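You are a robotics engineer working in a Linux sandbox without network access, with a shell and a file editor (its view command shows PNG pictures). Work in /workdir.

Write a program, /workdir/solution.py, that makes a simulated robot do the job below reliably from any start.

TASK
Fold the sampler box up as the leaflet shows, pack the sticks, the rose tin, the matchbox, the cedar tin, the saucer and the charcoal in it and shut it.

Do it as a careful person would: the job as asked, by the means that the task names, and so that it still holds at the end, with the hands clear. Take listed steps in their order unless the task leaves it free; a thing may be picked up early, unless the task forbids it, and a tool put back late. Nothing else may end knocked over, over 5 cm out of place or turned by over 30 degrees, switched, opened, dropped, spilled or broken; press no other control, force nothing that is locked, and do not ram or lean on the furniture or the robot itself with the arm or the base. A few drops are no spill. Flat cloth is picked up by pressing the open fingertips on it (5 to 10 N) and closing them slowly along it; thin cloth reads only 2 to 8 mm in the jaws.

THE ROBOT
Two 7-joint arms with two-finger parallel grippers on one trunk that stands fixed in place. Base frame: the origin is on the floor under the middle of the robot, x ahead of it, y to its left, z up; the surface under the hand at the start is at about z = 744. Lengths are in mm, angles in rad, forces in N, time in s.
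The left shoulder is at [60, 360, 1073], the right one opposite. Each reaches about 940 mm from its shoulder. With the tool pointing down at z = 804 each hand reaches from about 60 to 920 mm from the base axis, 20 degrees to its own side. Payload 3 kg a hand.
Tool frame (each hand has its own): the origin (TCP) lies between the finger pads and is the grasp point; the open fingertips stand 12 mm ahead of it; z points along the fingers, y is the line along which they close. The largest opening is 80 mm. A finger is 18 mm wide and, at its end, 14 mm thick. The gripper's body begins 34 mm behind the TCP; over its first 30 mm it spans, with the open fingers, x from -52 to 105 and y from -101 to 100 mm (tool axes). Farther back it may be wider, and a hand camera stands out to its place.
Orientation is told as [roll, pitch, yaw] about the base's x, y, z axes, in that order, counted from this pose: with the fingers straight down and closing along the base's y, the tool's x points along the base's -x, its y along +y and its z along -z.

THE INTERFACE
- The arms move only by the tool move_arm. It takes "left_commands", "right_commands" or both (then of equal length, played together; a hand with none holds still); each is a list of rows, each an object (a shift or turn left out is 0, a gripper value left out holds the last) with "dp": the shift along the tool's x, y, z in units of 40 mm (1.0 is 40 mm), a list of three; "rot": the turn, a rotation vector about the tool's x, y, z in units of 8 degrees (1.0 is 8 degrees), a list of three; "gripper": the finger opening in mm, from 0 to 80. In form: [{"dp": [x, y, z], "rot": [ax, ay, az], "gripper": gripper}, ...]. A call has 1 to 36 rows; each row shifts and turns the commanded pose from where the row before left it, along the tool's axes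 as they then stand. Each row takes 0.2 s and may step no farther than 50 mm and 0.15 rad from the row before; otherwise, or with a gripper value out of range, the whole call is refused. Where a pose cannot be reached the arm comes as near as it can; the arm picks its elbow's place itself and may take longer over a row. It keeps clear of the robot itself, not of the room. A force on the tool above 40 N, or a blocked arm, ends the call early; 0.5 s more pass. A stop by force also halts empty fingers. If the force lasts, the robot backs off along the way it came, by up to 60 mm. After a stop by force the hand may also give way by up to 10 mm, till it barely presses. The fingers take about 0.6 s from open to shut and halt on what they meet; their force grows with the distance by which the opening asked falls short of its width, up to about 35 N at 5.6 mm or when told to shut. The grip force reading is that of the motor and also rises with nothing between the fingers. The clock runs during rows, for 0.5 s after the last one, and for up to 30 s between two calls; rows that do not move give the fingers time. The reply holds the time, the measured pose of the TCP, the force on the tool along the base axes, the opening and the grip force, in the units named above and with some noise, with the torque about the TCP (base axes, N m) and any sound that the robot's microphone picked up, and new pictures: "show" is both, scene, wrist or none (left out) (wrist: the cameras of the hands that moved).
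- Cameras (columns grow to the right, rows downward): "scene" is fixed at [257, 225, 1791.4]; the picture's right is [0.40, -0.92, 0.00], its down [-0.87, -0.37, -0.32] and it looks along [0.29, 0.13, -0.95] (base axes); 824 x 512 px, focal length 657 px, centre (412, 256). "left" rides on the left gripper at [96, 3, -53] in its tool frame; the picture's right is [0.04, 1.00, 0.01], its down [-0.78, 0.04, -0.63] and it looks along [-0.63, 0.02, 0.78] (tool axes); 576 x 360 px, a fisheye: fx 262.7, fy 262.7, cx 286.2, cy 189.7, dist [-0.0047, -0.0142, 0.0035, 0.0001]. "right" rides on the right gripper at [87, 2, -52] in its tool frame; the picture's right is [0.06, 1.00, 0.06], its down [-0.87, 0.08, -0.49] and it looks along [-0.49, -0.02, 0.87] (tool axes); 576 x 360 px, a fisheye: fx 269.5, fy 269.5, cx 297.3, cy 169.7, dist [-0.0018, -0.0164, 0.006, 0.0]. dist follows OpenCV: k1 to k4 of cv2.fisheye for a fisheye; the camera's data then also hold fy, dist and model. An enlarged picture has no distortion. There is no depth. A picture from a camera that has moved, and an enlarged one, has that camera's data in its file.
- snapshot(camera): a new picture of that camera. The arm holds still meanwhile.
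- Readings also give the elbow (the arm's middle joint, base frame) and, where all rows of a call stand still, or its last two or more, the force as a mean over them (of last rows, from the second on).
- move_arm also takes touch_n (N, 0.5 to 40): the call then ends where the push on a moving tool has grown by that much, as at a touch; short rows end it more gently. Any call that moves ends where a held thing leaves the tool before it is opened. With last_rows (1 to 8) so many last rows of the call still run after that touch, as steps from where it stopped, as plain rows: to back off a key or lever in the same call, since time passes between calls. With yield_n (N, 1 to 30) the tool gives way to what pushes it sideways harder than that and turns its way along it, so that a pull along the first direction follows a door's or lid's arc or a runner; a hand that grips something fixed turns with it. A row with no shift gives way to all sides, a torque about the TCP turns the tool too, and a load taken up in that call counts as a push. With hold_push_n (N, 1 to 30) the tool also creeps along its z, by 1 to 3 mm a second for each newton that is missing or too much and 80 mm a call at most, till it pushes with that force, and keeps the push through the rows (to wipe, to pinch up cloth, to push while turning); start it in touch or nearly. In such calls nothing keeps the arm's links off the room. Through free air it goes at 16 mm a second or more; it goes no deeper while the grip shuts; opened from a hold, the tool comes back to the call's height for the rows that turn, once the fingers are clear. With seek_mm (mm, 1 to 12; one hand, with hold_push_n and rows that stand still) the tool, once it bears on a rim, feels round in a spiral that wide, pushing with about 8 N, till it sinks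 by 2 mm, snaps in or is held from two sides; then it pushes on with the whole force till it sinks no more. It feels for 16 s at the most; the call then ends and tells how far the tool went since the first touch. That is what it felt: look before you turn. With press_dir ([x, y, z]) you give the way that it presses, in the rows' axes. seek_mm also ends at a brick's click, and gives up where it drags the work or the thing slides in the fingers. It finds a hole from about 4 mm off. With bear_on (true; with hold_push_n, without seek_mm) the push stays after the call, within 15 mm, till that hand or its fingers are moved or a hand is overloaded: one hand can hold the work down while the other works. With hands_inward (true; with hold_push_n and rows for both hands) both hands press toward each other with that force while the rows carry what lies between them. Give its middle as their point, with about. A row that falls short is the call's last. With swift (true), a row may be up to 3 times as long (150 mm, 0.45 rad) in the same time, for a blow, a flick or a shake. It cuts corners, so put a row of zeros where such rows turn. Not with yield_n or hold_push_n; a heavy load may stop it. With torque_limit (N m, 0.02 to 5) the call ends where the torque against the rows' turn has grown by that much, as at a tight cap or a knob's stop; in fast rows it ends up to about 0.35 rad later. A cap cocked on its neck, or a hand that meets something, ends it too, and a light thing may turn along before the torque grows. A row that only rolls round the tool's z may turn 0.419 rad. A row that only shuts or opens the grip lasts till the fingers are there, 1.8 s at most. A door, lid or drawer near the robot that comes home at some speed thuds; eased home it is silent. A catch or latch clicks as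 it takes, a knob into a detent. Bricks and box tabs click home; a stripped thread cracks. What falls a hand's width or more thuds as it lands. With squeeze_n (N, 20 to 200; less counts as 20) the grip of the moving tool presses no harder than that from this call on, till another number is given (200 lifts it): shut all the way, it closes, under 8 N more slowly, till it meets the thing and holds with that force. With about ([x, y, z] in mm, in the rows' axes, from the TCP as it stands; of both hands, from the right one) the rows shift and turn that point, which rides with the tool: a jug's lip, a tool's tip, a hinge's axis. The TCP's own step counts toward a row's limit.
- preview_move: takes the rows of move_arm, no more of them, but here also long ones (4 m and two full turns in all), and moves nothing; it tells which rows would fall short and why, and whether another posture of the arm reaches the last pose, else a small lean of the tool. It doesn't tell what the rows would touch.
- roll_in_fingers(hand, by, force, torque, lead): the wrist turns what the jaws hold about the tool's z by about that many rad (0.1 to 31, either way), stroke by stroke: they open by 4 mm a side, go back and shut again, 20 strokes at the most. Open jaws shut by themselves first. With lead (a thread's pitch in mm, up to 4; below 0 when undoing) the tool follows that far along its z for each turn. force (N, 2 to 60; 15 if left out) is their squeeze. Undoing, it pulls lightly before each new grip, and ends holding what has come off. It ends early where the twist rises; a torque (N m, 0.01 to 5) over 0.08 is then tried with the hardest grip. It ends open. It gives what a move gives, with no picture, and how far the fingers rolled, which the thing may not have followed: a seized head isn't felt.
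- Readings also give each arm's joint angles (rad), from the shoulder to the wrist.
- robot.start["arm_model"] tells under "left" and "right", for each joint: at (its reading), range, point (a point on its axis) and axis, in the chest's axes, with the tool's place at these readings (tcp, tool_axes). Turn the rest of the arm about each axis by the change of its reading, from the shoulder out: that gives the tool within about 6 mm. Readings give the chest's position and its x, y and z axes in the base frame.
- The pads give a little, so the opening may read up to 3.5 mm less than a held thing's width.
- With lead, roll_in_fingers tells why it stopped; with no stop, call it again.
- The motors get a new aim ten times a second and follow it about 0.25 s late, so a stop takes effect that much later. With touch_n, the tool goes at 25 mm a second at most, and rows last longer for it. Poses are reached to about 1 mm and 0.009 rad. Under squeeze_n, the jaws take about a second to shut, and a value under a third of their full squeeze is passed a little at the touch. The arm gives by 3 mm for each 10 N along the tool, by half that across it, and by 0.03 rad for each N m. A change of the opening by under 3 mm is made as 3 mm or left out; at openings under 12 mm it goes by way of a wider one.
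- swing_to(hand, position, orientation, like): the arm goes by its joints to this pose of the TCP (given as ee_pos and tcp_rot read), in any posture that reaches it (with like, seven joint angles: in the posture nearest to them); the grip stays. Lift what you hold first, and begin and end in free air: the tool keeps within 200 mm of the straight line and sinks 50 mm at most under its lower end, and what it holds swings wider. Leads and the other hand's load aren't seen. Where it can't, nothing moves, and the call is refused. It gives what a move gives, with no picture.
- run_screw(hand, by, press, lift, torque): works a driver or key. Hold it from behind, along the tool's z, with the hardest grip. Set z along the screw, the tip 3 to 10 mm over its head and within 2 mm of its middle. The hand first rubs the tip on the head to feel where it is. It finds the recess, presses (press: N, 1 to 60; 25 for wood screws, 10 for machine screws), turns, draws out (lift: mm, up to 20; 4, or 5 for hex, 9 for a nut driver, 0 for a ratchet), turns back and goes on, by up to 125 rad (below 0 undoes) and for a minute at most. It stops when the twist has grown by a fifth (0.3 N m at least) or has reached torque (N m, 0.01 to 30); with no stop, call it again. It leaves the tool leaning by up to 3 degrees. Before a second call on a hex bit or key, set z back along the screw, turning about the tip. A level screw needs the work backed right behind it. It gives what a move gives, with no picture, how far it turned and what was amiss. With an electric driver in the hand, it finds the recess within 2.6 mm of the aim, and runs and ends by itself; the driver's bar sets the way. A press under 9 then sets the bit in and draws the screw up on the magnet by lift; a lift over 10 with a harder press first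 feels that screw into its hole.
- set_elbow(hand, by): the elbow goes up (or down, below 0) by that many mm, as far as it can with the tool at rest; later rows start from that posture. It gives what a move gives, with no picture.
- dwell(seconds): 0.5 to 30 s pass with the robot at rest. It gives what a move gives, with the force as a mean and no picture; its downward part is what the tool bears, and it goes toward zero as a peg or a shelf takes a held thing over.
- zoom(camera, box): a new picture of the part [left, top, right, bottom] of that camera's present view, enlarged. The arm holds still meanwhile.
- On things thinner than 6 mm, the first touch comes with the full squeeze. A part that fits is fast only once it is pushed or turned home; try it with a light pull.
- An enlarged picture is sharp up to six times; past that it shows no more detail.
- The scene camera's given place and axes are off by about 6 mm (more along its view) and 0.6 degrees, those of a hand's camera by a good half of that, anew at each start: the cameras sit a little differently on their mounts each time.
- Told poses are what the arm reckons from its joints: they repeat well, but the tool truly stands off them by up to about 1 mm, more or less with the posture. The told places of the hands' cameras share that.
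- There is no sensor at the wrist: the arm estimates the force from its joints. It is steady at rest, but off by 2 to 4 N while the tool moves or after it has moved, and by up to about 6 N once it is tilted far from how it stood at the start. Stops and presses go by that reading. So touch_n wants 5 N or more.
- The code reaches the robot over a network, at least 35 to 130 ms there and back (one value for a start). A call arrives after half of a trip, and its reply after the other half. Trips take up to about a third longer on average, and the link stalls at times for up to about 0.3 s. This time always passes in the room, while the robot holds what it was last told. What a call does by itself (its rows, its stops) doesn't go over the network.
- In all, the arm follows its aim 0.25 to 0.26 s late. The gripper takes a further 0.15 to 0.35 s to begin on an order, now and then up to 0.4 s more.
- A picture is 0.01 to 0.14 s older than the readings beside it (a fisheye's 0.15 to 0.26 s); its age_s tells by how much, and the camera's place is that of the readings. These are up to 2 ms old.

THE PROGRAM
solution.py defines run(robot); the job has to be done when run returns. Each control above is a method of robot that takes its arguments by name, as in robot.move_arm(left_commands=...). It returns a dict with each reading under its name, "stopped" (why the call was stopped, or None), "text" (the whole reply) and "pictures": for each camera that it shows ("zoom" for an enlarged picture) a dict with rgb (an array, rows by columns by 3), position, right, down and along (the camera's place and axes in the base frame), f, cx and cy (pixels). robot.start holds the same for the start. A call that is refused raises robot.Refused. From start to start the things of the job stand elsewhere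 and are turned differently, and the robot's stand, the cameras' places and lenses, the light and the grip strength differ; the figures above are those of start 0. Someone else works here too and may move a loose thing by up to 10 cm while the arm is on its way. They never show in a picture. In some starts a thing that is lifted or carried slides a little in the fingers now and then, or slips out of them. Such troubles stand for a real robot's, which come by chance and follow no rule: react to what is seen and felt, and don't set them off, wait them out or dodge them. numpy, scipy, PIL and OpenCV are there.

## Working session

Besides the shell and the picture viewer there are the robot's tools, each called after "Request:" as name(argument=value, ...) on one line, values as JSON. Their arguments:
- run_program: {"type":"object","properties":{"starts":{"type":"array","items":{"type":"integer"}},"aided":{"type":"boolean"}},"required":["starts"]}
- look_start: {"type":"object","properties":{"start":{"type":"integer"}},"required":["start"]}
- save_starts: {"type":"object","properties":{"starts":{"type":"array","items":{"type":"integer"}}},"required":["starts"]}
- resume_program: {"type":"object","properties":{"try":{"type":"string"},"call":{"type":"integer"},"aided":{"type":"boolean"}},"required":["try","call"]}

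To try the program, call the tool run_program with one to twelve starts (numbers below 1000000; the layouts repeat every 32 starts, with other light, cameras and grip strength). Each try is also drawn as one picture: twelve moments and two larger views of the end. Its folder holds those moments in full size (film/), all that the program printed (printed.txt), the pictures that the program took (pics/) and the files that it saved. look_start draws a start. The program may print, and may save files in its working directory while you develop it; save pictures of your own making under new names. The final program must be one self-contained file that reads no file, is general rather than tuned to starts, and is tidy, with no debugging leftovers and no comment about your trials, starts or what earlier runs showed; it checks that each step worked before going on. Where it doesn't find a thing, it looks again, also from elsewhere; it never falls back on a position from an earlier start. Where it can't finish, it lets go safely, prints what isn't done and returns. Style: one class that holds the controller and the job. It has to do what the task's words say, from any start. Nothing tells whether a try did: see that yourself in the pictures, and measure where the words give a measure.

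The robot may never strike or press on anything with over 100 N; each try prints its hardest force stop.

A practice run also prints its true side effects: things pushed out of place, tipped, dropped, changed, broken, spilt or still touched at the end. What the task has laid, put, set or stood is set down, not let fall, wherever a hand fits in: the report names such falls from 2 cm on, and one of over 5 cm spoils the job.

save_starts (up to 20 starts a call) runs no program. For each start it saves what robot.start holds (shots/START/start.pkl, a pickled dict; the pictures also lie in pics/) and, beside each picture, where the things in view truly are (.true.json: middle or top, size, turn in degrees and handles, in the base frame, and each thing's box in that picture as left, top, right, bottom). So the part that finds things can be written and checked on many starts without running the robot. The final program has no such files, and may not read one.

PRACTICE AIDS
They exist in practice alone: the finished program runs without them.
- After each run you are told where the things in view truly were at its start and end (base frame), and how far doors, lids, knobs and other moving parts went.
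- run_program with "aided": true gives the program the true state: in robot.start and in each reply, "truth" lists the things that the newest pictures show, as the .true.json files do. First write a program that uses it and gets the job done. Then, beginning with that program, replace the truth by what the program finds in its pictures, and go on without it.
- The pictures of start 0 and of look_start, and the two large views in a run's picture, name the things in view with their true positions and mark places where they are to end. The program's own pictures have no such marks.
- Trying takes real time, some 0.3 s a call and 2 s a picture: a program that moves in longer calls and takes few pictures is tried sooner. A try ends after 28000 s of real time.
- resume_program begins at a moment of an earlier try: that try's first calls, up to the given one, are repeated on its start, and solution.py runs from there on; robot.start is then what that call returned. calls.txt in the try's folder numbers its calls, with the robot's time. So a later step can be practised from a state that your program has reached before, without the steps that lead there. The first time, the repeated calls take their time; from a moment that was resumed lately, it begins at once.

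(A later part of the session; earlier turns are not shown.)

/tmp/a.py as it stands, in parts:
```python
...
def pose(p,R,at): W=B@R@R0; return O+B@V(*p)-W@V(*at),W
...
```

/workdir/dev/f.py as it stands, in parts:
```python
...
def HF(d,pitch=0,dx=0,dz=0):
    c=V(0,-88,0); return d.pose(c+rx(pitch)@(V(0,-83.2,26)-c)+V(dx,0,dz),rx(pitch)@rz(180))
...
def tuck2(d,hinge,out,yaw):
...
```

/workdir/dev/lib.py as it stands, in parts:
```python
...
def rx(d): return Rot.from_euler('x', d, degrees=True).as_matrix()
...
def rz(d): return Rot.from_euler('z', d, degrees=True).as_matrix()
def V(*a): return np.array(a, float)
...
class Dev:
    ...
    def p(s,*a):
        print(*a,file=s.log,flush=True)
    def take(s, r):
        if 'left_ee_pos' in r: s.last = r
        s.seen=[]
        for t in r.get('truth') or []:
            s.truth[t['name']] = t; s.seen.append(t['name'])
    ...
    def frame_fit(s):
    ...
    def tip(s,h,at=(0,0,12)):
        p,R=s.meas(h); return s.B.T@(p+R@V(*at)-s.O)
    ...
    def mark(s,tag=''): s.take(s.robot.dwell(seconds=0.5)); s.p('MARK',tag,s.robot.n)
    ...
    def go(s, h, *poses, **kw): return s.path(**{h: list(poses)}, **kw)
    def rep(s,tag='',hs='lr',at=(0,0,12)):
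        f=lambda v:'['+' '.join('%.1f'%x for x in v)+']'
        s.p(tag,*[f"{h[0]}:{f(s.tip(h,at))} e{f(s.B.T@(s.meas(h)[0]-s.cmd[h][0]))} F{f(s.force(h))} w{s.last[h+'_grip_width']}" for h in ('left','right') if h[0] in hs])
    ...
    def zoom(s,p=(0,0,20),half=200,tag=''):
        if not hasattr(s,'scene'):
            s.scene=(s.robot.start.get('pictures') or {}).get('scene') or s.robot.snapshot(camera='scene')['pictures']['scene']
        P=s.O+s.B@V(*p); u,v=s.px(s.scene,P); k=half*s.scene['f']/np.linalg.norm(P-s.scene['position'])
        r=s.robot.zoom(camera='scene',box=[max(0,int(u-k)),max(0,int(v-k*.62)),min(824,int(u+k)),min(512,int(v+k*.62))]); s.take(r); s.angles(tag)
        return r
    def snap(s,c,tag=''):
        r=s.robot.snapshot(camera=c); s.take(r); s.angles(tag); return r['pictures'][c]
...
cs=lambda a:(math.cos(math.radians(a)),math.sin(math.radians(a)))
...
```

Request:
resume_program(try="049_start19", call=228, aided=true)

```text
start 19: the program ran to its end; ended at 304 s after 37 calls; force stops 0; side effects: sampler lid is still touched; picture: runs/051_start19/film.png
truly, at the start (base frame, mm): sampler box middle [532.0, -71.0, 739.0], turned -15.0 degrees; sticks middle [502.0, -563.0, 748.0], turned -30.0 degrees; sampler box inside top [532.0, -69.0, 741.0], turned -15.0 degrees; rose tin middle [621.0, -540.0, 749.0], turned 9.0 degrees; matchbox middle [433.0, -312.0, 746.0], turned 71.0 degrees; cedar tin middle [674.0, -407.0, 749.0], turned 176.0 degrees; saucer middle [564.0, -416.0, 746.0], turned -179.0 degrees; charcoal middle [598.0, -337.0, 748.0], turned -97.0 degrees; sampler box left side middle [424.0, -41.0, 739.0], turned to 0.0 degrees (shut 90.0, open 0.0); sampler box left back ear middle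 [454.0, 65.0, 739.0], turned to 0.0 degrees (shut 90.0, open 0.0); sampler box back wall middle [561.0, 37.0, 739.0], turned to -0.0 degrees (shut 90.0, open 0.0); sampler box left front ear middle [395.0, -150.0, 739.0], turned to -0.0 degrees (shut 90.0, open 0.0); sampler box front wall middle [502.0, -178.0, 739.0], turned to -0.0 degrees (shut 90.0, open 0.0); sampler box right side middle [639.0, -100.0, 739.0], turned to 0.0 degrees (shut 90.0, open 0.0); sampler box right back ear middle [668.0, 7.0, 739.0], turned to 0.0 degrees (shut 90.0, open 0.0); sampler box wall top middle [495.0, -205.0, 739.0], turned to -0.0 degrees (shut 90.0, open 0.0)
truly, at the end (base frame, mm): sampler box middle [497.0, -77.0, 739.0], turned -1.0 degrees; sticks middle [502.0, -563.0, 748.0], turned -30.0 degrees; rose tin middle [621.0, -540.0, 749.0], turned 9.0 degrees; matchbox middle [433.0, -312.0, 746.0], turned 71.0 degrees; cedar tin middle [674.0, -407.0, 749.0], turned 176.0 degrees; saucer middle [564.0, -416.0, 746.0], turned -179.0 degrees; charcoal middle [598.0, -337.0, 748.0], turned -97.0 degrees; sampler box lid flap middle [496.0, -130.0, 857.0], turned to 99.5 degrees (shut 90.0, open 0.0); sampler box lid middle [498.0, -54.0, 832.0], turned to 64.5 degrees (shut 90.0, open 0.0); sampler box wall top middle [496.0, -161.0, 789.0], turned to 84.3 degrees (shut 90.0, open 0.0); sampler box inner wall middle [496.0, -157.0, 765.0], turned to 94.8 degrees (shut 90.0, open 0.0); sampler box right lid wing middle [579.0, -68.0, 817.0], turned to 90.6 degrees (shut 90.0, open 0.0); sampler box left lid wing middle [416.0, -65.0, 817.0], turned to 90.2 degrees (shut 90.0, open 0.0); sampler box front wall middle [496.0, -164.0, 764.0], turned to 89.4 degrees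 (shut 90.0, open 0.0); sampler box left front ear middle [438.0, -160.0, 764.0], turned to 89.6 degrees (shut 90.0, open 0.0); sampler box right side middle [584.0, -79.0, 764.0], turned to 89.4 degrees (shut 90.0, open 0.0)
truly, parts that move: sampler box left side turns from 90 (shut) to 0 (open) degrees: 0 at the start, 0 to 89.4 on the way, 89.4 at the end; sampler box left back ear turns from 90 (shut) to 0 (open) degrees: 0 at the start, 0 to 90 on the way, 90 at the end; sampler box back wall turns from 90 (shut) to 0 (open) degrees: -0 at the start, -0 to 90.5 on the way, 90.5 at the end; sampler box left front ear turns from 90 (shut) to 0 (open) degrees: -0 at the start, -0 to 89.9 on the way, 89.6 at the end; sampler box front wall turns from 90 (shut) to 0 (open) degrees: -0 at the start, -0 to 89.9 on the way, 89.4 at the end; sampler box right side turns from 90 (shut) to 0 (open) degrees: 0 at the start, 0 to 89.4 on the way, 89.4 at the end; sampler box right back ear turns from 90 (shut) to 0 (open) degrees: 0 at the start, 0 to 90 on the way, 90 at the end; sampler box wall top turns from 90 (shut) to 0 (open) degrees: -0 at the start, -0 to 84.3 on the way, 84.3 at the end
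```

```bash
cd /workdir && P=12 W=480 HIDE="FW|IW|WT|LFE|RFE|LS|RS|LBE|RBE" dev/s 4
```

```text
runs/051_start19
hold l:[0.3 275.4 25.4] e[0.3 -0.3 0.5] F[0.2 -0.3 -1.2] w79.9 r:[0.0 -76.8 58.1] e[0.0 0.4 5.1] F[-3.3 3.3 18.6] w60.5
   q r [-2.149, -0.482, 2.459, 2.395, 1.637, 0.949, -2.581]
up l:[-0.2 60.6 207.5] e[-0.2 0.3 0.2] F[1.8 1.3 -1.3] w79.9 r:[0.7 -77.6 58.2] e[0.7 -0.3 5.2] F[-2.2 1.2 17.3] w60.5
135 l:[-0.3 -30.8 166.6] e[-0.3 -0.3 -0.0] F[0.4 -0.3 0.0] w79.6 r:[0.8 -77.5 58.2] e[0.8 -0.2 5.2] F[-2.4 0.8 16.8] w60.5
   >>  BW=90 FLAP=91 LID=44 LW=90 RW=91 box[ 0.9 -1.1  1. ] yaw-1.0 tilt0
   >>  BW=90 FLAP=91 LID=44 LW=90 RW=91 box[ 0.9 -1.1  1. ] yaw-1.0 tilt0
148 l:[0.4 -46.3 143.5] e[0.4 -0.4 0.4] F[1.8 -0.7 -1.1] w79.9 r:[0.8 -77.5 58.2] e[0.8 -0.2 5.2] F[-2.4 0.9 16.9] w60.5
   >>  BW=90 FLAP=91 LID=58 LW=90 RW=91 box[ 0.9 -1.1  1. ] yaw-1.0 tilt0
   >>  BW=90 FLAP=91 LID=58 LW=90 RW=91 box[ 0.9 -1.1  1. ] yaw-1.0 tilt0
   >>  BW=90 FLAP=91 LID=58 LW=90 RW=91 box[ 0.9 -2.1  1. ] yaw-1.0 tilt0
MARK up 244
160 l:[0.5 -61.7 87.7] e[0.4 0.0 0.3] F[0.2 0.7 0.6] w79.9 r:[-0.5 -223.1 134.7] e[-0.4 0.2 -1.3] F[2.3 2.3 0.1] w60.5
   >>  BW=90 FLAP=91 LID=68 LW=90 RW=91 box[ 0.  -7.1  1. ] yaw-1.0 tilt0
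MARK 160 247
w l:[0.6 -53.1 85.9] e[0.5 -0.6 0.4] F[-0.2 0.4 0.5] w59.8
w l:[0.5 -45.6 87.6] e[0.5 -0.7 1.1] F[-1.5 -1.6 0.6] w46.1
w l:[0.6 -42.5 88.3] e[0.6 -0.1 1.4] F[-0.2 -0.7 0.8] w41.8
   >>  BW=85 FLAP=156 LID=74 LW=90 RW=91 box[-1.  -8.1  1. ] yaw-1.0 tilt0
   >>  BW=85 FLAP=156 LID=74 LW=90 RW=91 box[-1.  -8.1  1. ] yaw-1.0 tilt0
f l:[1.1 -44.2 83.4] e[1.0 -0.1 2.9] F[-0.2 -0.3 4.6] w41.8
   >>  BW=86 FLAP=156 LID=76 LW=90 RW=91 box[ 0.  -8.1  1. ] yaw-1.0 tilt0
f l:[1.1 -45.4 78.4] e[1.1 0.2 3.8] F[-0.1 0.7 8.0] w40.7
   >>  BW=86 FLAP=172 LID=78 LW=90 RW=91 box[ 0.  -8.1  1. ] yaw-1.0 tilt0
f l:[1.1 -47.1 75.0] e[1.1 -0.4 6.2] F[-2.8 1.4 12.0] w41.0
   >>  BW=87 FLAP=172 LID=79 LW=90 RW=91 box[ 0.  -8.1  1. ] yaw-1.0 tilt0
MARK 170 259
down l:[0.4 -63.7 54.0] e[0.4 -0.3 0.4] F[-0.4 -0.8 0.9] w60.1
   >>  FLAP=100 LID=90 LW=90 RW=91 box[-0.9 -9.1  1. ] yaw-1.0 tilt0
press l:[1.0 -65.7 50.4] e[1.0 -0.3 3.2] F[-2.2 1.6 5.1] w60.1
   >>  FLAP=100 LID=64 LW=90 RW=91 box[ -0.8 -14.1   1. ] yaw-1.0 tilt0
```

View /workdir/out/a.png

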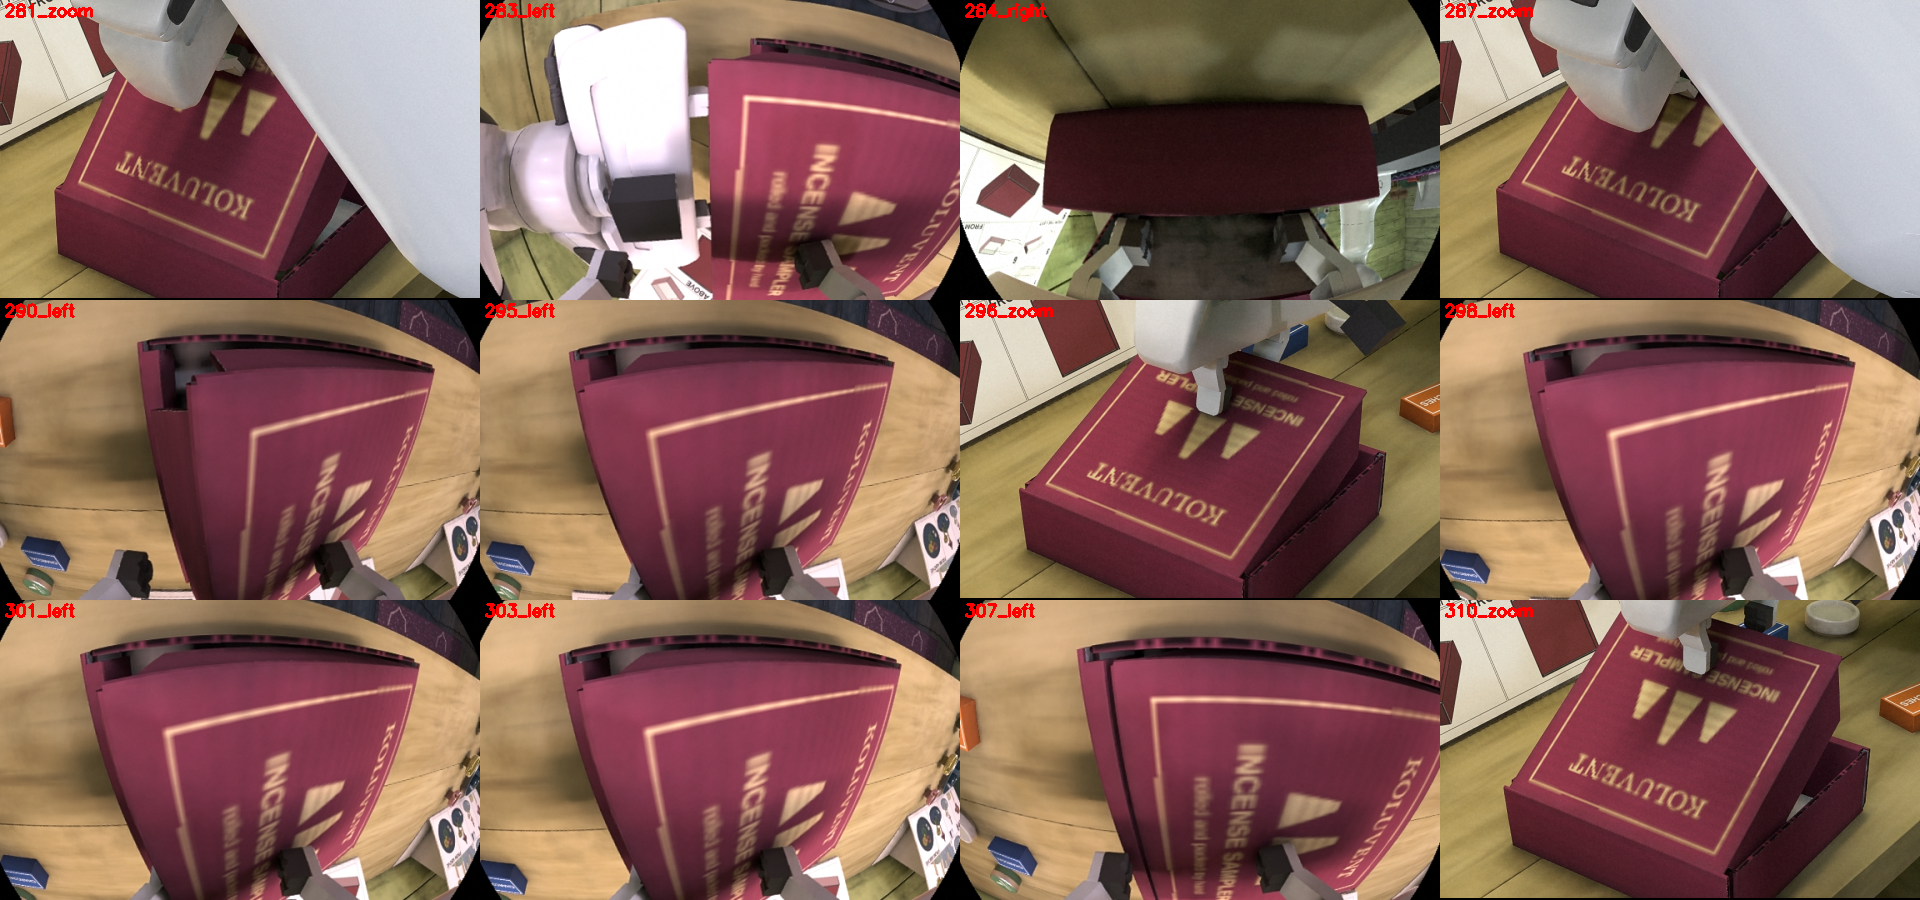

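```bash
cd /workdir && cat > dev/m.py <<'EOF'
def main(d,robot):
    P=lambda y,z,l,w=80:d.pose((0,y,z),rx(-l),(0,w/2,12))
    C=lambda b,f,s,l,w=80:P(86.5+49*cs(b)[0]+s*cs(f)[0]+1.5*cs(f)[1],1.5+49*cs(b)[1]+s*cs(f)[1]-1.5*cs(f)[0],l,w)
    d.snap('left'); d.frame_fit()
    d.go('left',C(90,160,95,-6),step=5); d.snap('left'); d.frame_fit()
    d.go('left',C(90,162,95,-8),step=5)
    d.go('left',C(90,163,95,-8,68),grip=68,step=2,hold=2); d.rep('w','l',at=(0,-34,12)); d.snap('left')
    for f in (166,169):
        d.go('left',C(90,f,94,-8,68),step=3); d.rep('f','l',at=(0,-34,12)); d.snap('left')
    d.go('left',C(90,171,96,-2),grip=80,step=2,hold=1); d.go('left',C(90,176,120,3),C(90,178,140,3),step=4,hold=1); d.rep('down','l'); d.snap('left'); d.mark('178')
    for f in (180,181,182,183,184):
        d.go('left',C(90,f,140,3),step=1.5,hold=2); d.rep('press','l'); d.snap('left')
    d.go('left',P(-54,58,3),step=3,hold=1); d.snap('left')
    d.go('left',P(-54,75,3),step=5); d.snap('left'); d.zoom((0,0,50),160)
EOF
dev/mk dev/m.py 051_start19 247
```

```text
(no output)
```

Request:
resume_program(try="051_start19", call=247, aided=true)

```text
start 19: the program ran to its end; ended at 311 s after 30 calls; force stops 0; side effects: sampler lid is still touched; picture: runs/052_start19/film.png
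truly, at the start (base frame, mm): sampler box middle [532.0, -71.0, 739.0], turned -15.0 degrees; sticks middle [502.0, -563.0, 748.0], turned -30.0 degrees; sampler box inside top [532.0, -69.0, 741.0], turned -15.0 degrees; rose tin middle [621.0, -540.0, 749.0], turned 9.0 degrees; matchbox middle [433.0, -312.0, 746.0], turned 71.0 degrees; cedar tin middle [674.0, -407.0, 749.0], turned 176.0 degrees; saucer middle [564.0, -416.0, 746.0], turned -179.0 degrees; charcoal middle [598.0, -337.0, 748.0], turned -97.0 degrees; sampler box left side middle [424.0, -41.0, 739.0], turned to 0.0 degrees (shut 90.0, open 0.0); sampler box left back ear middle [454.0, 65.0, 739.0], turned to 0.0 degrees (shut 90.0, open 0.0); sampler box back wall middle [561.0, 37.0, 739.0], turned to -0.0 degrees (shut 90.0, open 0.0); sampler box left front ear middle [395.0, -150.0, 739.0], turned to -0.0 degrees (shut 90.0, open 0.0); sampler box front wall middle [502.0, -178.0, 739.0], turned to -0.0 degrees (shut 90.0, open 0.0); sampler box right side middle [639.0, -100.0, 739.0], turned to 0.0 degrees (shut 90.0, open 0.0); sampler box right back ear middle [668.0, 7.0, 739.0], turned to 0.0 degrees (shut 90.0, open 0.0); sampler box wall top middle [495.0, -205.0, 739.0], turned to -0.0 degrees (shut 90.0, open 0.0)
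truly, at the end (base frame, mm): sampler box middle [496.0, -114.0, 739.0], turned -1.0 degrees; sticks middle [502.0, -563.0, 748.0], turned -30.0 degrees; rose tin middle [621.0, -540.0, 749.0], turned 9.0 degrees; matchbox middle [433.0, -312.0, 746.0], turned 71.0 degrees; cedar tin middle [674.0, -407.0, 749.0], turned 176.0 degrees; saucer middle [564.0, -416.0, 746.0], turned -179.0 degrees; charcoal middle [598.0, -337.0, 748.0], turned -97.0 degrees; sampler box lid flap middle [494.0, -187.0, 805.0], turned to 91.5 degrees (shut 90.0, open 0.0); sampler box wall top middle [494.0, -198.0, 789.0], turned to 84.3 degrees (shut 90.0, open 0.0); sampler box lid middle [496.0, -104.0, 807.0], turned to 80.7 degrees (shut 90.0, open 0.0); sampler box inner wall middle [494.0, -194.0, 765.0], turned to 94.8 degrees (shut 90.0, open 0.0); sampler box front wall middle [494.0, -201.0, 764.0], turned to 89.4 degrees (shut 90.0, open 0.0); sampler box left front ear middle [437.0, -196.0, 764.0], turned to 89.6 degrees (shut 90.0, open 0.0); sampler box right lid wing middle [578.0, -114.0, 789.0], turned to 90.9 degrees (shut 90.0, open 0.0); sampler box left lid wing middle [414.0, -110.0, 789.0], turned to 90.4 degrees (shut 90.0, open 0.0); sampler box right side middle [583.0, -116.0, 764.0], turned to 89.4 degrees (shut 90.0, open 0.0)
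truly, parts that move: sampler box left side turns from 90 (shut) to 0 (open) degrees: 0 at the start, 0 to 89 on the way, 89 at the end; sampler box left back ear turns from 90 (shut) to 0 (open) degrees: 0 at the start, 0 to 90 on the way, 90 at the end; sampler box back wall turns from 90 (shut) to 0 (open) degrees: -0 at the start, -0 to 90.5 on the way, 90.5 at the end; sampler box left front ear turns from 90 (shut) to 0 (open) degrees: -0 at the start, -0 to 89.9 on the way, 89.6 at the end; sampler box front wall turns from 90 (shut) to 0 (open) degrees: -0 at the start, -0 to 89.9 on the way, 89.4 at the end; sampler box right side turns from 90 (shut) to 0 (open) degrees: 0 at the start, 0 to 89.4 on the way, 89.4 at the end; sampler box right back ear turns from 90 (shut) to 0 (open) degrees: 0 at the start, 0 to 90 on the way, 90 at the end; sampler box wall top turns from 90 (shut) to 0 (open) degrees: -0 at the start, -0 to 84.3 on the way, 84.3 at the end
```

```bash
cd /workdir && P=4 W=480 HIDE="FW|IW|WT|LFE|RFE|LS|RS|LBE|RBE" dev/s 4
```

```text
runs/052_start19
   >>  FLAP=91 LID=68 LW=90 RW=91 box[ 0.  -7.1  1. ] yaw-1.0 tilt0
   >>  FLAP=91 LID=69 LW=90 RW=91 box[-0.8  0.3  1. ] yaw-1.0 tilt0
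w l:[-0.1 -71.5 71.2] e[0.0 -0.3 0.9] F[0.4 1.1 -0.7] w68.0
   >>  FLAP=106 LID=72 LW=90 RW=91 box[-0.2 -0.1  1. ] yaw-2.0 tilt0
f l:[-0.3 -71.6 66.3] e[-0.2 0.1 1.1] F[-0.1 0.1 1.9] w68.0
   >>  FLAP=106 LID=76 LW=90 RW=91 box[-0.2 -0.1  1. ] yaw-2.0 tilt0
f l:[0.4 -72.7 60.9] e[0.5 0.1 0.4] F[-0.6 -0.0 1.4] w68.0
   >>  FLAP=105 LID=79 LW=90 RW=91 box[0.8 0.9 1. ] yaw-2.0 tilt0
down l:[0.6 -93.3 59.1] e[0.6 -0.0 0.1] F[-0.5 1.8 -0.6] w79.9
   >>  FLAP=93 LID=86 LW=90 RW=91 box[ -0.2 -42.1   1. ] yaw-1.0 tilt0
MARK 178 261
press l:[0.3 -93.4 54.4] e[0.3 -0.0 0.3] F[-0.4 -0.1 1.0] w79.9
   >>  FLAP=91 LID=90 LW=90 RW=91 box[ -0.2 -42.1   1. ] yaw-1.0 tilt0
press l:[0.6 -93.8 51.9] e[0.6 -0.4 0.3] F[0.2 -0.2 2.4] w79.9
   >>  FLAP=91 LID=91 LW=90 RW=91 box[ -0.2 -42.1   1. ] yaw-1.0 tilt0
press l:[0.7 -93.6 50.4] e[0.7 -0.3 1.2] F[-0.7 0.4 4.4] w79.9
   >>  FLAP=91 LID=92 LW=90 RW=91 box[ -0.2 -42.1   1. ] yaw-1.0 tilt0
press l:[0.7 -93.6 49.9] e[0.7 -0.4 3.2] F[-1.5 0.8 6.4] w79.9
   >>  FLAP=91 LID=92 LW=90 RW=91 box[ -0.2 -42.1   1. ] yaw-1.0 tilt0
press l:[0.6 -93.8 49.5] e[0.6 -0.7 5.2] F[-2.8 1.1 9.8] w79.9
   >>  FLAP=91 LID=92 LW=90 RW=91 box[ -0.2 -42.1   1. ] yaw-1.0 tilt0
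   >>  FLAP=91 LID=88 LW=90 RW=91 box[ -0.1 -44.1   1. ] yaw-1.0 tilt0
   >>  FLAP=92 LID=81 LW=90 RW=91 box[ -0.1 -44.1   1. ] yaw-1.0 tilt0
   >>  FLAP=92 LID=81 LW=90 RW=91 box[ -0.1 -44.1   1. ] yaw-1.0 tilt0
```

```bash
cd /workdir && cat > dev/m.py <<'EOF'
def main(d,robot):
    P=lambda y,z,l,w=80:d.pose((0,y,z),rx(-l),(0,w/2,12))
    d.snap('left'); d.frame_fit(); y=d.tip('left',(0,40,12))[1]; d.p(y)
    d.go('left',P(y,53,6,50),step=3); d.go('left',P(y,53,6,50),grip=50,hold=3); d.snap('left')
    for n in ('lid','lid flap','wall top','inner wall','left lid wing'):
        t=d.truth['sampler box '+n]; d.p(n,d.B.T@(V(*t['pivot'])-d.O),{k:v for k,v in t.items() if k not in ('name','box')})
    for z in (53,51,49,46,43,41):
        d.go('left',P(y,z,-4,50),step=1.5,hold=2); d.rep('press','l',at=(0,-25,12)); d.snap('left')
    d.mark('pressed')
    d.go('left',P(y,58,0,50),step=3,hold=1); d.snap('left')
    d.go('left',P(y,70,0,50),step=5); d.snap('left'); d.zoom((0,0,50),160)
EOF
dev/mk dev/m.py 052_start19 261
```

```text
(no output)
```

Request:
resume_program(try="052_start19", call=261, aided=true)

```text
start 19: the program ran to its end; ended at 318 s after 23 calls; force stops 0; side effects: sampler lid is still touched; picture: runs/053_start19/film.png
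truly, at the start (base frame, mm): sampler box middle [532.0, -71.0, 739.0], turned -15.0 degrees; sticks middle [502.0, -563.0, 748.0], turned -30.0 degrees; sampler box inside top [532.0, -69.0, 741.0], turned -15.0 degrees; rose tin middle [621.0, -540.0, 749.0], turned 9.0 degrees; matchbox middle [433.0, -312.0, 746.0], turned 71.0 degrees; cedar tin middle [674.0, -407.0, 749.0], turned 176.0 degrees; saucer middle [564.0, -416.0, 746.0], turned -179.0 degrees; charcoal middle [598.0, -337.0, 748.0], turned -97.0 degrees; sampler box left side middle [424.0, -41.0, 739.0], turned to 0.0 degrees (shut 90.0, open 0.0); sampler box left back ear middle [454.0, 65.0, 739.0], turned to 0.0 degrees (shut 90.0, open 0.0); sampler box back wall middle [561.0, 37.0, 739.0], turned to -0.0 degrees (shut 90.0, open 0.0); sampler box left front ear middle [395.0, -150.0, 739.0], turned to -0.0 degrees (shut 90.0, open 0.0); sampler box front wall middle [502.0, -178.0, 739.0], turned to -0.0 degrees (shut 90.0, open 0.0); sampler box right side middle [639.0, -100.0, 739.0], turned to 0.0 degrees (shut 90.0, open 0.0); sampler box right back ear middle [668.0, 7.0, 739.0], turned to 0.0 degrees (shut 90.0, open 0.0); sampler box wall top middle [495.0, -205.0, 739.0], turned to -0.0 degrees (shut 90.0, open 0.0)
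truly, at the end (base frame, mm): sampler box middle [497.0, -109.0, 739.0], turned -1.0 degrees; sticks middle [502.0, -563.0, 748.0], turned -30.0 degrees; rose tin middle [621.0, -540.0, 749.0], turned 9.0 degrees; matchbox middle [433.0, -312.0, 746.0], turned 71.0 degrees; cedar tin middle [674.0, -407.0, 749.0], turned 176.0 degrees; saucer middle [564.0, -416.0, 746.0], turned -179.0 degrees; charcoal middle [598.0, -337.0, 748.0], turned -97.0 degrees; sampler box lid flap middle [496.0, -184.0, 786.0], turned to 90.9 degrees (shut 90.0, open 0.0); sampler box lid middle [497.0, -101.0, 797.0], turned to 86.7 degrees (shut 90.0, open 0.0); sampler box wall top middle [495.0, -193.0, 789.0], turned to 84.3 degrees (shut 90.0, open 0.0); sampler box inner wall middle [496.0, -189.0, 765.0], turned to 94.8 degrees (shut 90.0, open 0.0); sampler box front wall middle [495.0, -196.0, 764.0], turned to 89.4 degrees (shut 90.0, open 0.0); sampler box left front ear middle [438.0, -192.0, 764.0], turned to 89.6 degrees (shut 90.0, open 0.0); sampler box right lid wing middle [578.0, -108.0, 779.0], turned to 90.9 degrees (shut 90.0, open 0.0); sampler box left lid wing middle [415.0, -106.0, 779.0], turned to 90.4 degrees (shut 90.0, open 0.0); sampler box right side middle [583.0, -111.0, 764.0], turned to 89.5 degrees (shut 90.0, open 0.0)
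truly, parts that move: sampler box left side turns from 90 (shut) to 0 (open) degrees: 0 at the start, 0 to 88.9 on the way, 88.9 at the end; sampler box left back ear turns from 90 (shut) to 0 (open) degrees: 0 at the start, 0 to 0 on the way, 0 at the end; sampler box back wall turns from 90 (shut) to 0 (open) degrees: -0 at the start, -0 to -0 on the way, -0 at the end; sampler box left front ear turns from 90 (shut) to 0 (open) degrees: -0 at the start, -0 to 89.6 on the way, 89.6 at the end; sampler box front wall turns from 90 (shut) to 0 (open) degrees: -0 at the start, -0 to 89.5 on the way, 89.4 at the end; sampler box right side turns from 90 (shut) to 0 (open) degrees: 0 at the start, 0 to 89.5 on the way, 89.5 at the end; sampler box right back ear turns from 90 (shut) to 0 (open) degrees: 0 at the start, 0 to 0 on the way, 0 at the end; sampler box wall top turns from 90 (shut) to 0 (open) degrees: -0 at the start, -0 to 84.3 on the way, 84.3 at the end
```

```bash
cd /workdir && P=6 W=640 CUT=500 HIDE="FW|IW|WT|LFE|RFE|LS|RS|LBE|RBE" dev/s 3
```

```text
runs/053_start19
   >>  FLAP=93 LID=86 LW=90 RW=91 box[ -0.2 -42.1   1. ] yaw-1.0 tilt0
2.0934732321008713
   >>  FLAP=91 LID=90 LW=90 RW=91 box[-0.  16.4  1. ] yaw-1.0 tilt0
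lid [  2.7 102.4  50. ] {'centre': [496.0, -104.0, 788.0], 'moves': 'turns', 'axis': [1.0, -0.01, 0.0], 'pivot': [497.0, -23.0, 788.0], 'now': 89.9, 'shut_open': [90.0, 0.0]}
lid flap [ -2.6 -60.5  49. ] {'centre': [495.0, -185.0, 767.0], 'handles': [[495.0, -185.0, 754.0]], 'moves': 'turns', 'axis': [1.0, -0.01, 0.0], 'pivot': [495.0, -186.0, 787.0], 'now': 91.4, 'shut_open': [90.0, 0.0]}
wall top [ -2.8 -70.5  50. ] {'centre': [495.0, -192.0, 789.0], 'moves': 'turns', 'axis': [-1.0, 0.01, 0.0], 'pivot': [495.0, -196.0, 788.0], 'now': 84.3, 'shut_open': [90.0, 0.0]}
inner wall [ -2.7 -63.5  51. ] {'centre': [495.0, -189.0, 765.0], 'handles': [[495.0, -188.0, 749.0]], 'moves': 'turns', 'axis': [-1.0, 0.01, 0.0], 'pivot': [495.0, -189.0, 789.0], 'now': 94.8, 'shut_open': [90.0, 0.0]}
left lid wing [-81.9  24.1  50. ] {'centre': [414.0, -106.0, 769.0], 'handles': [[414.0, -118.0, 755.0]], 'moves': 'turns', 'axis': [-0.01, -1.0, -0.01], 'pivot': [414.0, -103.0, 788.0], 'now': 90.4, 'shut_open': [90.0, 0.0]}
press l:[-0.1 -48.1 49.9] e[-0.1 -0.3 0.4] F[-0.7 -0.3 -0.6] w49.7
   >>  FLAP=91 LID=91 LW=90 RW=91 box[-0.1 15.4  1. ] yaw-1.0 tilt0
press l:[0.3 -48.2 47.8] e[0.3 -0.4 0.3] F[-0.6 0.0 -0.1] w49.7
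   >>  FLAP=91 LID=92 LW=90 RW=91 box[-0.1 15.4  1. ] yaw-1.0 tilt0
press l:[0.0 -48.2 46.2] e[0.0 -0.4 0.7] F[-0.9 0.2 0.6] w49.7
   >>  FLAP=91 LID=92 LW=90 RW=91 box[-0.1 15.4  1. ] yaw-1.0 tilt0
press l:[0.1 -48.7 45.9] e[0.1 -0.8 3.3] F[-2.4 2.1 4.9] w49.7
   >>  FLAP=92 LID=92 LW=90 RW=91 box[-0.1 15.4  1. ] yaw-1.0 tilt0
press l:[0.3 -49.2 45.6] e[0.4 -1.2 5.8] F[-4.2 2.2 10.1] w49.7
   >>  FLAP=92 LID=92 LW=90 RW=91 box[-0.1 15.4  1. ] yaw-1.0 tilt0
press l:[0.4 -49.4 45.5] e[0.5 -1.4 7.6] F[-5.8 4.0 14.2] w49.3
   >>  FLAP=92 LID=92 LW=90 RW=91 box[-0.1 15.4  1. ] yaw-1.0 tilt0
MARK pressed 278
   >>  FLAP=91 LID=90 LW=90 RW=91 box[ 1.  16.4  1. ] yaw-1.0 tilt0
   >>  FLAP=91 LID=87 LW=90 RW=91 box[ 1.  16.4  1. ] yaw-1.0 tilt0
   >>  FLAP=91 LID=87 LW=90 RW=91 box[ 1.  16.4  1. ] yaw-1.0 tilt0
```

View /workdir/out/a.png

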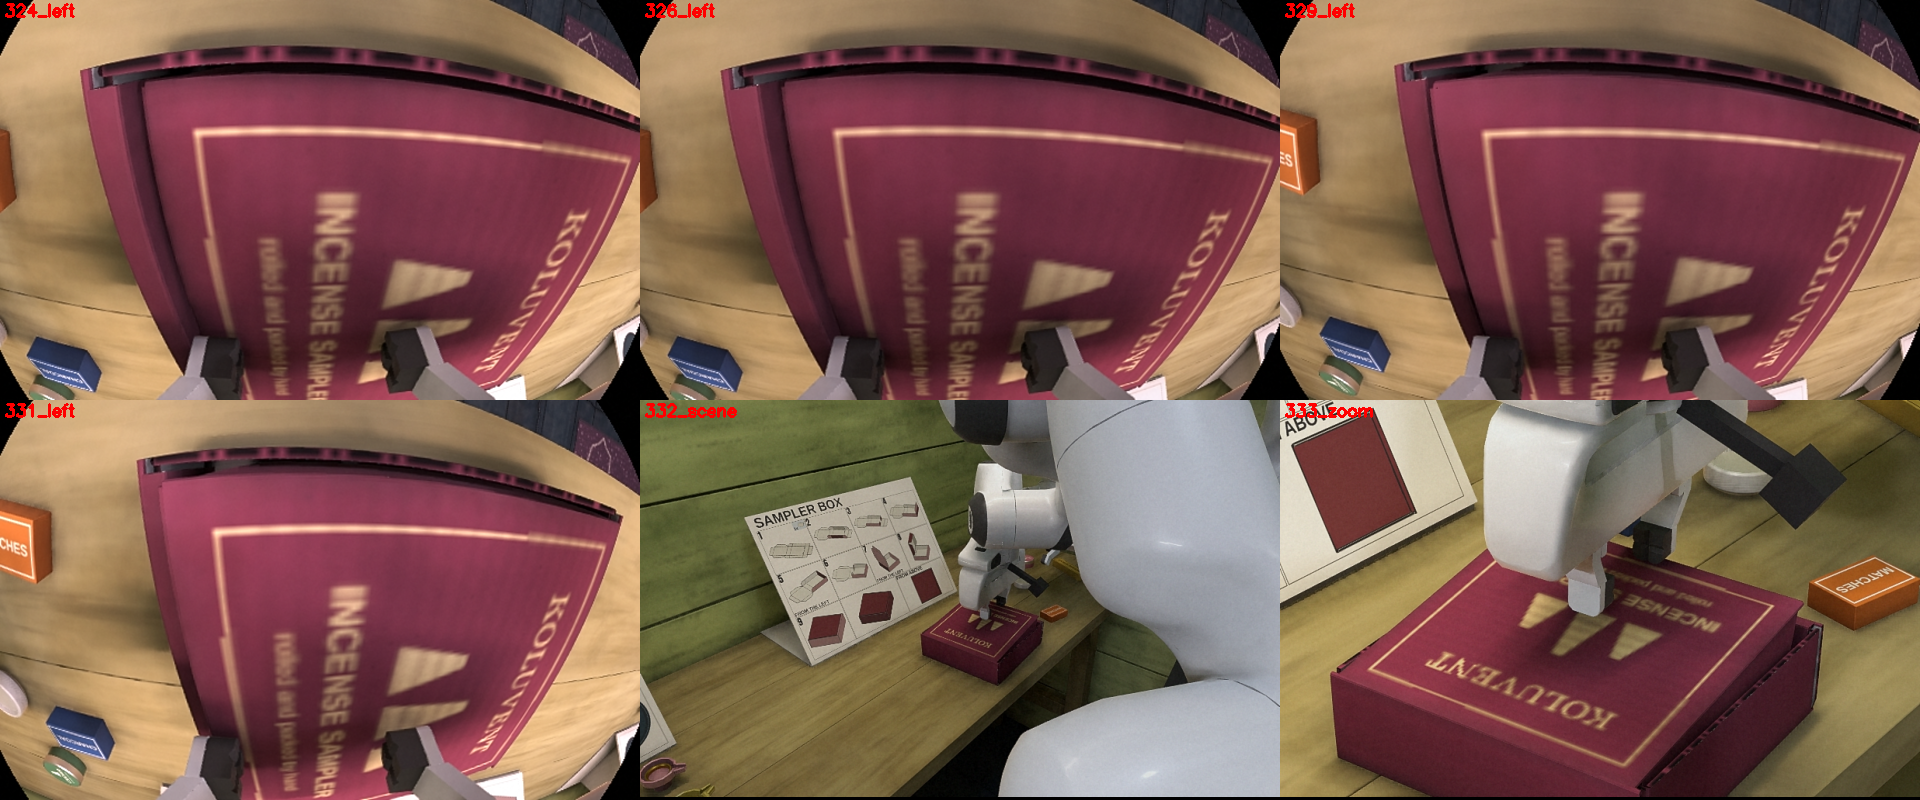

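```bash
cd /workdir
cat > dev/m.py <<'EOF'
def main(d,robot):
    d.snap('left'); d.frame_fit()
    tuck2(d,(-82.2,225),(-1,0,0),-90)
    out=V(0,1,0)
    def P(u,z,l,w=80): return d.pose((0,299.3+u,z),rx(-l),(0,-w/2,12))
    zi=6+94*cs(18)[1]
    d.go('left',P(-24,160,18),grip=80); d.go('right',HF(d,8))
    d.go('left',P(-24,zi,18),step=20); d.go('left',P(-52,zi,18),step=6)
    d.go('right',HF(d,0,0,-8),step=3)
    d.go('left',P(-52,20,9),P(-53,4,0),P(-53,1,-8),step=4)
    for w,l in ((68,-13),(56,-19),(48,-23)): d.go('left',P(-53,-1-14*cs(l)[1],l,w),grip=w,turn=.05)
    d.snap('left'); d.go('left',P(-53,4,-8),grip=80,hold=2); d.go('left',P(-53,120,0)); d.snap('left')
    d.go('right',HF(d),grip=40,hold=3); d.go('right',HF(d,dz=70)); d.snap('left'); d.frame_fit(); d.mark('folded')
    H=lambda y,z,l=42:d.pose((0,y,z),rx(l)@rz(90),(9,0,12))
    d.go('right',H(-84,90),grip=60); d.go('right',H(-84,56),step=15); d.go('right',H(-84,47),step=2,hold=1)
    P=lambda y,z,l,w=80:d.pose((0,y,z),rx(-l),(0,w/2,12))
    A=lambda a,r,l:P(86.5+r*cs(a)[0],1.5+r*cs(a)[1],l)
    C=lambda b,f,s,l,w=80:P(86.5+49*cs(b)[0]+s*cs(f)[0]+1.5*cs(f)[1],1.5+49*cs(b)[1]+s*cs(f)[1]-1.5*cs(f)[0],l,w)
    d.go('left',P(340,120,25),grip=80); d.go('left',P(340,25,25),step=20); d.go('left',P(330,10,25),step=4)
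    d.go('left',A(2.2,210,25),step=4); d.rep('touch'); d.snap('left')
    d.go('left',A(6,210,25),A(12,210,25),A(20,208,25),step=12); d.snap('left')
    d.go('left',A(35,203,25),A(50,197,25),A(65,190,26),A(80,184,28),C(70,94,132,30),step=25); d.snap('left')
    d.go('left',C(82,110,126,35),C(89,122,124,40),C(90,135,123,42),C(90,140,122,42),step=20); d.snap('left')
    d.go('right',H(-86,54),step=2); d.go('right',H(-110,62),H(-230,130)); d.snap('left')
    d.go('left',C(90,146,122,20),C(90,152,122,0),C(90,156,122,-10),step=15); d.snap('left'); d.frame_fit(); d.zoom((0,0,50),160); d.mark('156')
    y,z=d.tip('left',(0,40,12))[1:]; s=math.hypot(y-86.5,z-50.5); d.p('s',s)
    for w in (70,60,52,45):
        d.go('left',C(90,158,s,-14,w),grip=w,step=3,hold=1); d.snap('left')
    for f in (162,166,169):
        d.go('left',C(90,f,s,f-180-(2*(f-180)+36),45),step=3); d.rep('f','l',at=(0,-22.5,12)); d.snap('left')
    d.go('left',C(90,171,s,-10,60),grip=60,step=3); d.go('left',C(90,176,s,3,60),C(90,181,s,3,60),step=3,hold=1); d.rep('down','l'); d.snap('left'); d.mark('down')
    d.go('left',C(90,176,s,3,60),step=3,hold=1); d.snap('left')
    d.go('left',P(-30,100,3),step=5); d.snap('left'); d.zoom((0,0,50),160); d.take(robot.dwell(seconds=20)); d.go('left',P(200,160,20)); d.snap('left'); d.zoom((0,0,50),160)
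EOF
dev/mk dev/m.py 048_start19 176
```

```text
(no output)
```

Request:
resume_program(try="048_start19", call=176, aided=true)

```text
start 19: the program ran to its end; ended at 267 s after 49 calls; force stops 1, the hardest at 57 N; side effects: sampler flap is still touched; picture: runs/054_start19/film.png
truly, at the start (base frame, mm): sampler box middle [532.0, -71.0, 739.0], turned -15.0 degrees; sticks middle [502.0, -563.0, 748.0], turned -30.0 degrees; sampler box inside top [532.0, -69.0, 741.0], turned -15.0 degrees; rose tin middle [621.0, -540.0, 749.0], turned 9.0 degrees; matchbox middle [433.0, -312.0, 746.0], turned 71.0 degrees; cedar tin middle [674.0, -407.0, 749.0], turned 176.0 degrees; saucer middle [564.0, -416.0, 746.0], turned -179.0 degrees; charcoal middle [598.0, -337.0, 748.0], turned -97.0 degrees; sampler box left side middle [424.0, -41.0, 739.0], turned to 0.0 degrees (shut 90.0, open 0.0); sampler box left back ear middle [454.0, 65.0, 739.0], turned to 0.0 degrees (shut 90.0, open 0.0); sampler box back wall middle [561.0, 37.0, 739.0], turned to -0.0 degrees (shut 90.0, open 0.0); sampler box left front ear middle [395.0, -150.0, 739.0], turned to -0.0 degrees (shut 90.0, open 0.0); sampler box front wall middle [502.0, -178.0, 739.0], turned to -0.0 degrees (shut 90.0, open 0.0); sampler box right side middle [639.0, -100.0, 739.0], turned to 0.0 degrees (shut 90.0, open 0.0); sampler box right back ear middle [668.0, 7.0, 739.0], turned to 0.0 degrees (shut 90.0, open 0.0); sampler box wall top middle [495.0, -205.0, 739.0], turned to -0.0 degrees (shut 90.0, open 0.0)
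truly, at the end (base frame, mm): sampler box middle [501.0, -98.0, 739.0], turned 0.0 degrees; sampler box inside top [501.0, -96.0, 741.0], turned 0.0 degrees; matchbox middle [433.0, -312.0, 746.0], turned 71.0 degrees; sampler box lid flap middle [501.0, -75.0, 942.0], turned to 14.5 degrees (shut 90.0, open 0.0); sampler box wall top middle [501.0, -181.0, 789.0], turned to 83.3 degrees (shut 90.0, open 0.0); sampler box inner wall middle [501.0, -177.0, 765.0], turned to 95.8 degrees (shut 90.0, open 0.0); sampler box front wall middle [501.0, -185.0, 764.0], turned to 89.4 degrees (shut 90.0, open 0.0); sampler box left front ear middle [443.0, -181.0, 764.0], turned to 89.6 degrees (shut 90.0, open 0.0); sampler box lid middle [500.0, -25.0, 855.0], turned to 55.9 degrees (shut 90.0, open 0.0); sampler box left side middle [414.0, -98.0, 764.0], turned to 89.0 degrees (shut 90.0, open 0.0); sampler box right side middle [588.0, -97.0, 764.0], turned to 89.0 degrees (shut 90.0, open 0.0); sampler box right lid wing middle [582.0, -43.0, 849.0], turned to 90.4 degrees (shut 90.0, open 0.0); sampler box left lid wing middle [418.0, -44.0, 849.0], turned to 90.0 degrees (shut 90.0, open 0.0); sampler box left back ear middle [441.0, -14.0, 764.0], turned to 87.3 degrees (shut 90.0, open 0.0); sampler box back wall middle [500.0, 1.0, 761.0], turned to 61.3 degrees (shut 90.0, open 0.0); box leaflet middle [802.0, -92.0, 870.0], turned -97.0 degrees
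truly, parts that move: sampler box left side turns from 90 (shut) to 0 (open) degrees: 0 at the start, 0 to 89 on the way, 89 at the end; sampler box left back ear turns from 90 (shut) to 0 (open) degrees: 0 at the start, 0 to 87.5 on the way, 87.3 at the end; sampler box back wall turns from 90 (shut) to 0 (open) degrees: -0 at the start, -0.1 to 63.1 on the way, 61.3 at the end; sampler box left front ear turns from 90 (shut) to 0 (open) degrees: -0 at the start, -0 to 89.9 on the way, 89.6 at the end; sampler box front wall turns from 90 (shut) to 0 (open) degrees: -0 at the start, -0 to 90.3 on the way, 89.4 at the end; sampler box right side turns from 90 (shut) to 0 (open) degrees: 0 at the start, 0 to 89 on the way, 89 at the end; sampler box right back ear turns from 90 (shut) to 0 (open) degrees: 0 at the start, 0 to 87.5 on the way, 87.3 at the end; sampler box wall top turns from 90 (shut) to 0 (open) degrees: -0 at the start, -0 to 83.5 on the way, 83.3 at the end
```

```bash
cd /workdir && P=16 W=400 HIDE="FW|IW|WT|LFE|RFE|LS|RS|LBE|RBE" dev/s 4 | tail -32
```

```text
runs/054_start19
   >>  LID=3 RW=91 box[0.1 0.8 1. ] yaw1.0 tilt0
bent l:[-66.6 225.3 8.5] e[0.1 0.2 3.9] F[-3.8 1.5 8.1] w79.2 r:[0.5 -84.0 24.6] e[1.6 -0.3 6.6] F[0.1 -1.6 17.4] w9.4
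   >>  FLAP=1 LW=55 RW=91 box[0.1 0.3 1. ] yaw0.0 tilt0
in l:[-60.9 225.7 13.5] e[-1.0 0.6 4.1] F[-5.0 3.3 10.1] w67.3 r:[0.6 -84.1 24.6] e[1.7 -0.4 6.6] F[1.6 -2.9 17.1] w9.4
   >>  FLAP=1 LW=76 RW=91 box[1.1 0.3 1. ] yaw0.0 tilt0
in l:[-54.6 225.7 16.7] e[-1.1 0.7 3.9] F[-5.9 4.3 12.4] w56.9 r:[0.7 -84.1 24.6] e[1.8 -0.3 6.6] F[-0.1 -2.7 17.0] w9.4
   >>  FLAP=1 LW=94 RW=91 box[2.1 0.2 1. ] yaw0.0 tilt0
in l:[-49.7 225.4 16.4] e[-1.8 0.4 3.8] F[-8.9 5.3 13.6] w44.6 r:[0.8 -84.1 24.6] e[1.9 -0.3 6.6] F[0.8 -1.8 16.5] w9.4
   >>  FLAP=1 LW=110 RW=91 box[2.1 0.2 1. ] yaw0.0 tilt0
in l:[-45.0 225.1 14.8] e[-1.5 0.1 4.3] F[-7.5 4.4 16.4] w35.3 r:[0.8 -84.2 24.6] e[1.9 -0.4 6.6] F[0.7 -1.9 16.8] w9.4
   >>  FLAP=1 LW=127 RW=91 box[2.1 0.2 1. ] yaw-1.0 tilt0
flat l:[-39.2 224.7 5.1] e[0.2 -0.3 6.2] F[-3.6 2.8 19.2] w36.0 r:[0.9 -84.3 24.5] e[2.0 -0.5 6.5] F[0.1 -1.8 17.5] w9.4
   >>  FLAP=1 LW=172 RW=91 box[2.1 0.2 1. ] yaw-1.0 tilt0
   >>  FLAP=1 LID=3 LW=90 box[3.1 0.2 1. ] yaw-1.0 tilt0
   >>  FLAP=109 LW=90 RW=91 box[1.1 0.3 1. ] yaw0.0 tilt0
   >>  FLAP=56 LID=4 LW=90 RW=91 box[ 2.1 -0.8  1. ] yaw0.0 tilt0
   >>  FLAP=56 LID=4 LW=90 RW=91 box[1.1 0.3 1. ] yaw0.0 tilt0
MARK folded 210
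touch l:[0.6 261.1 26.7] e[0.6 1.0 0.3] F[0.4 3.6 -1.9] w79.9 r:[0.8 -77.9 58.2] e[0.8 -0.7 5.1] F[-3.1 0.6 18.8] w60.5
   >>  FLAP=60 LID=5 LW=90 RW=91 box[-0.4  0.6  1. ] yaw0.0 tilt0
   >>  FLAP=49 LID=11 RW=91 box[-0.4  0.6  1. ] yaw0.0 tilt0
   >>  FLAP=14 LID=53 LW=90 RW=91 box[ 0.6 -0.4  1. ] yaw0.0 tilt0
   stopped: stopped in row 8 (left hand): the force on the tool passed its limit at 57 N (the readings are from after the stop); the commanded pose is now the measured one
ABORT l:[7.3 -11.1 182.7] e[0.0 0.0 0.0] F[1.3 -0.0 -2.2] w79.9 r:[3.8 -84.8 56.3] e[3.7 -7.5 3.4] F[1.5 1.4 -0.3] w60.5
   q l [-0.223, 0.49, 0.99, 2.236, 0.627, 0.22, 0.047]
   q r [-2.115, -0.511, 2.405, 2.382, 1.62, 0.99, -2.587]
   >>  FLAP=14 LID=56 LW=90 RW=90 box[  3.4 -33.4   1. ] yaw0.0 tilt0
```

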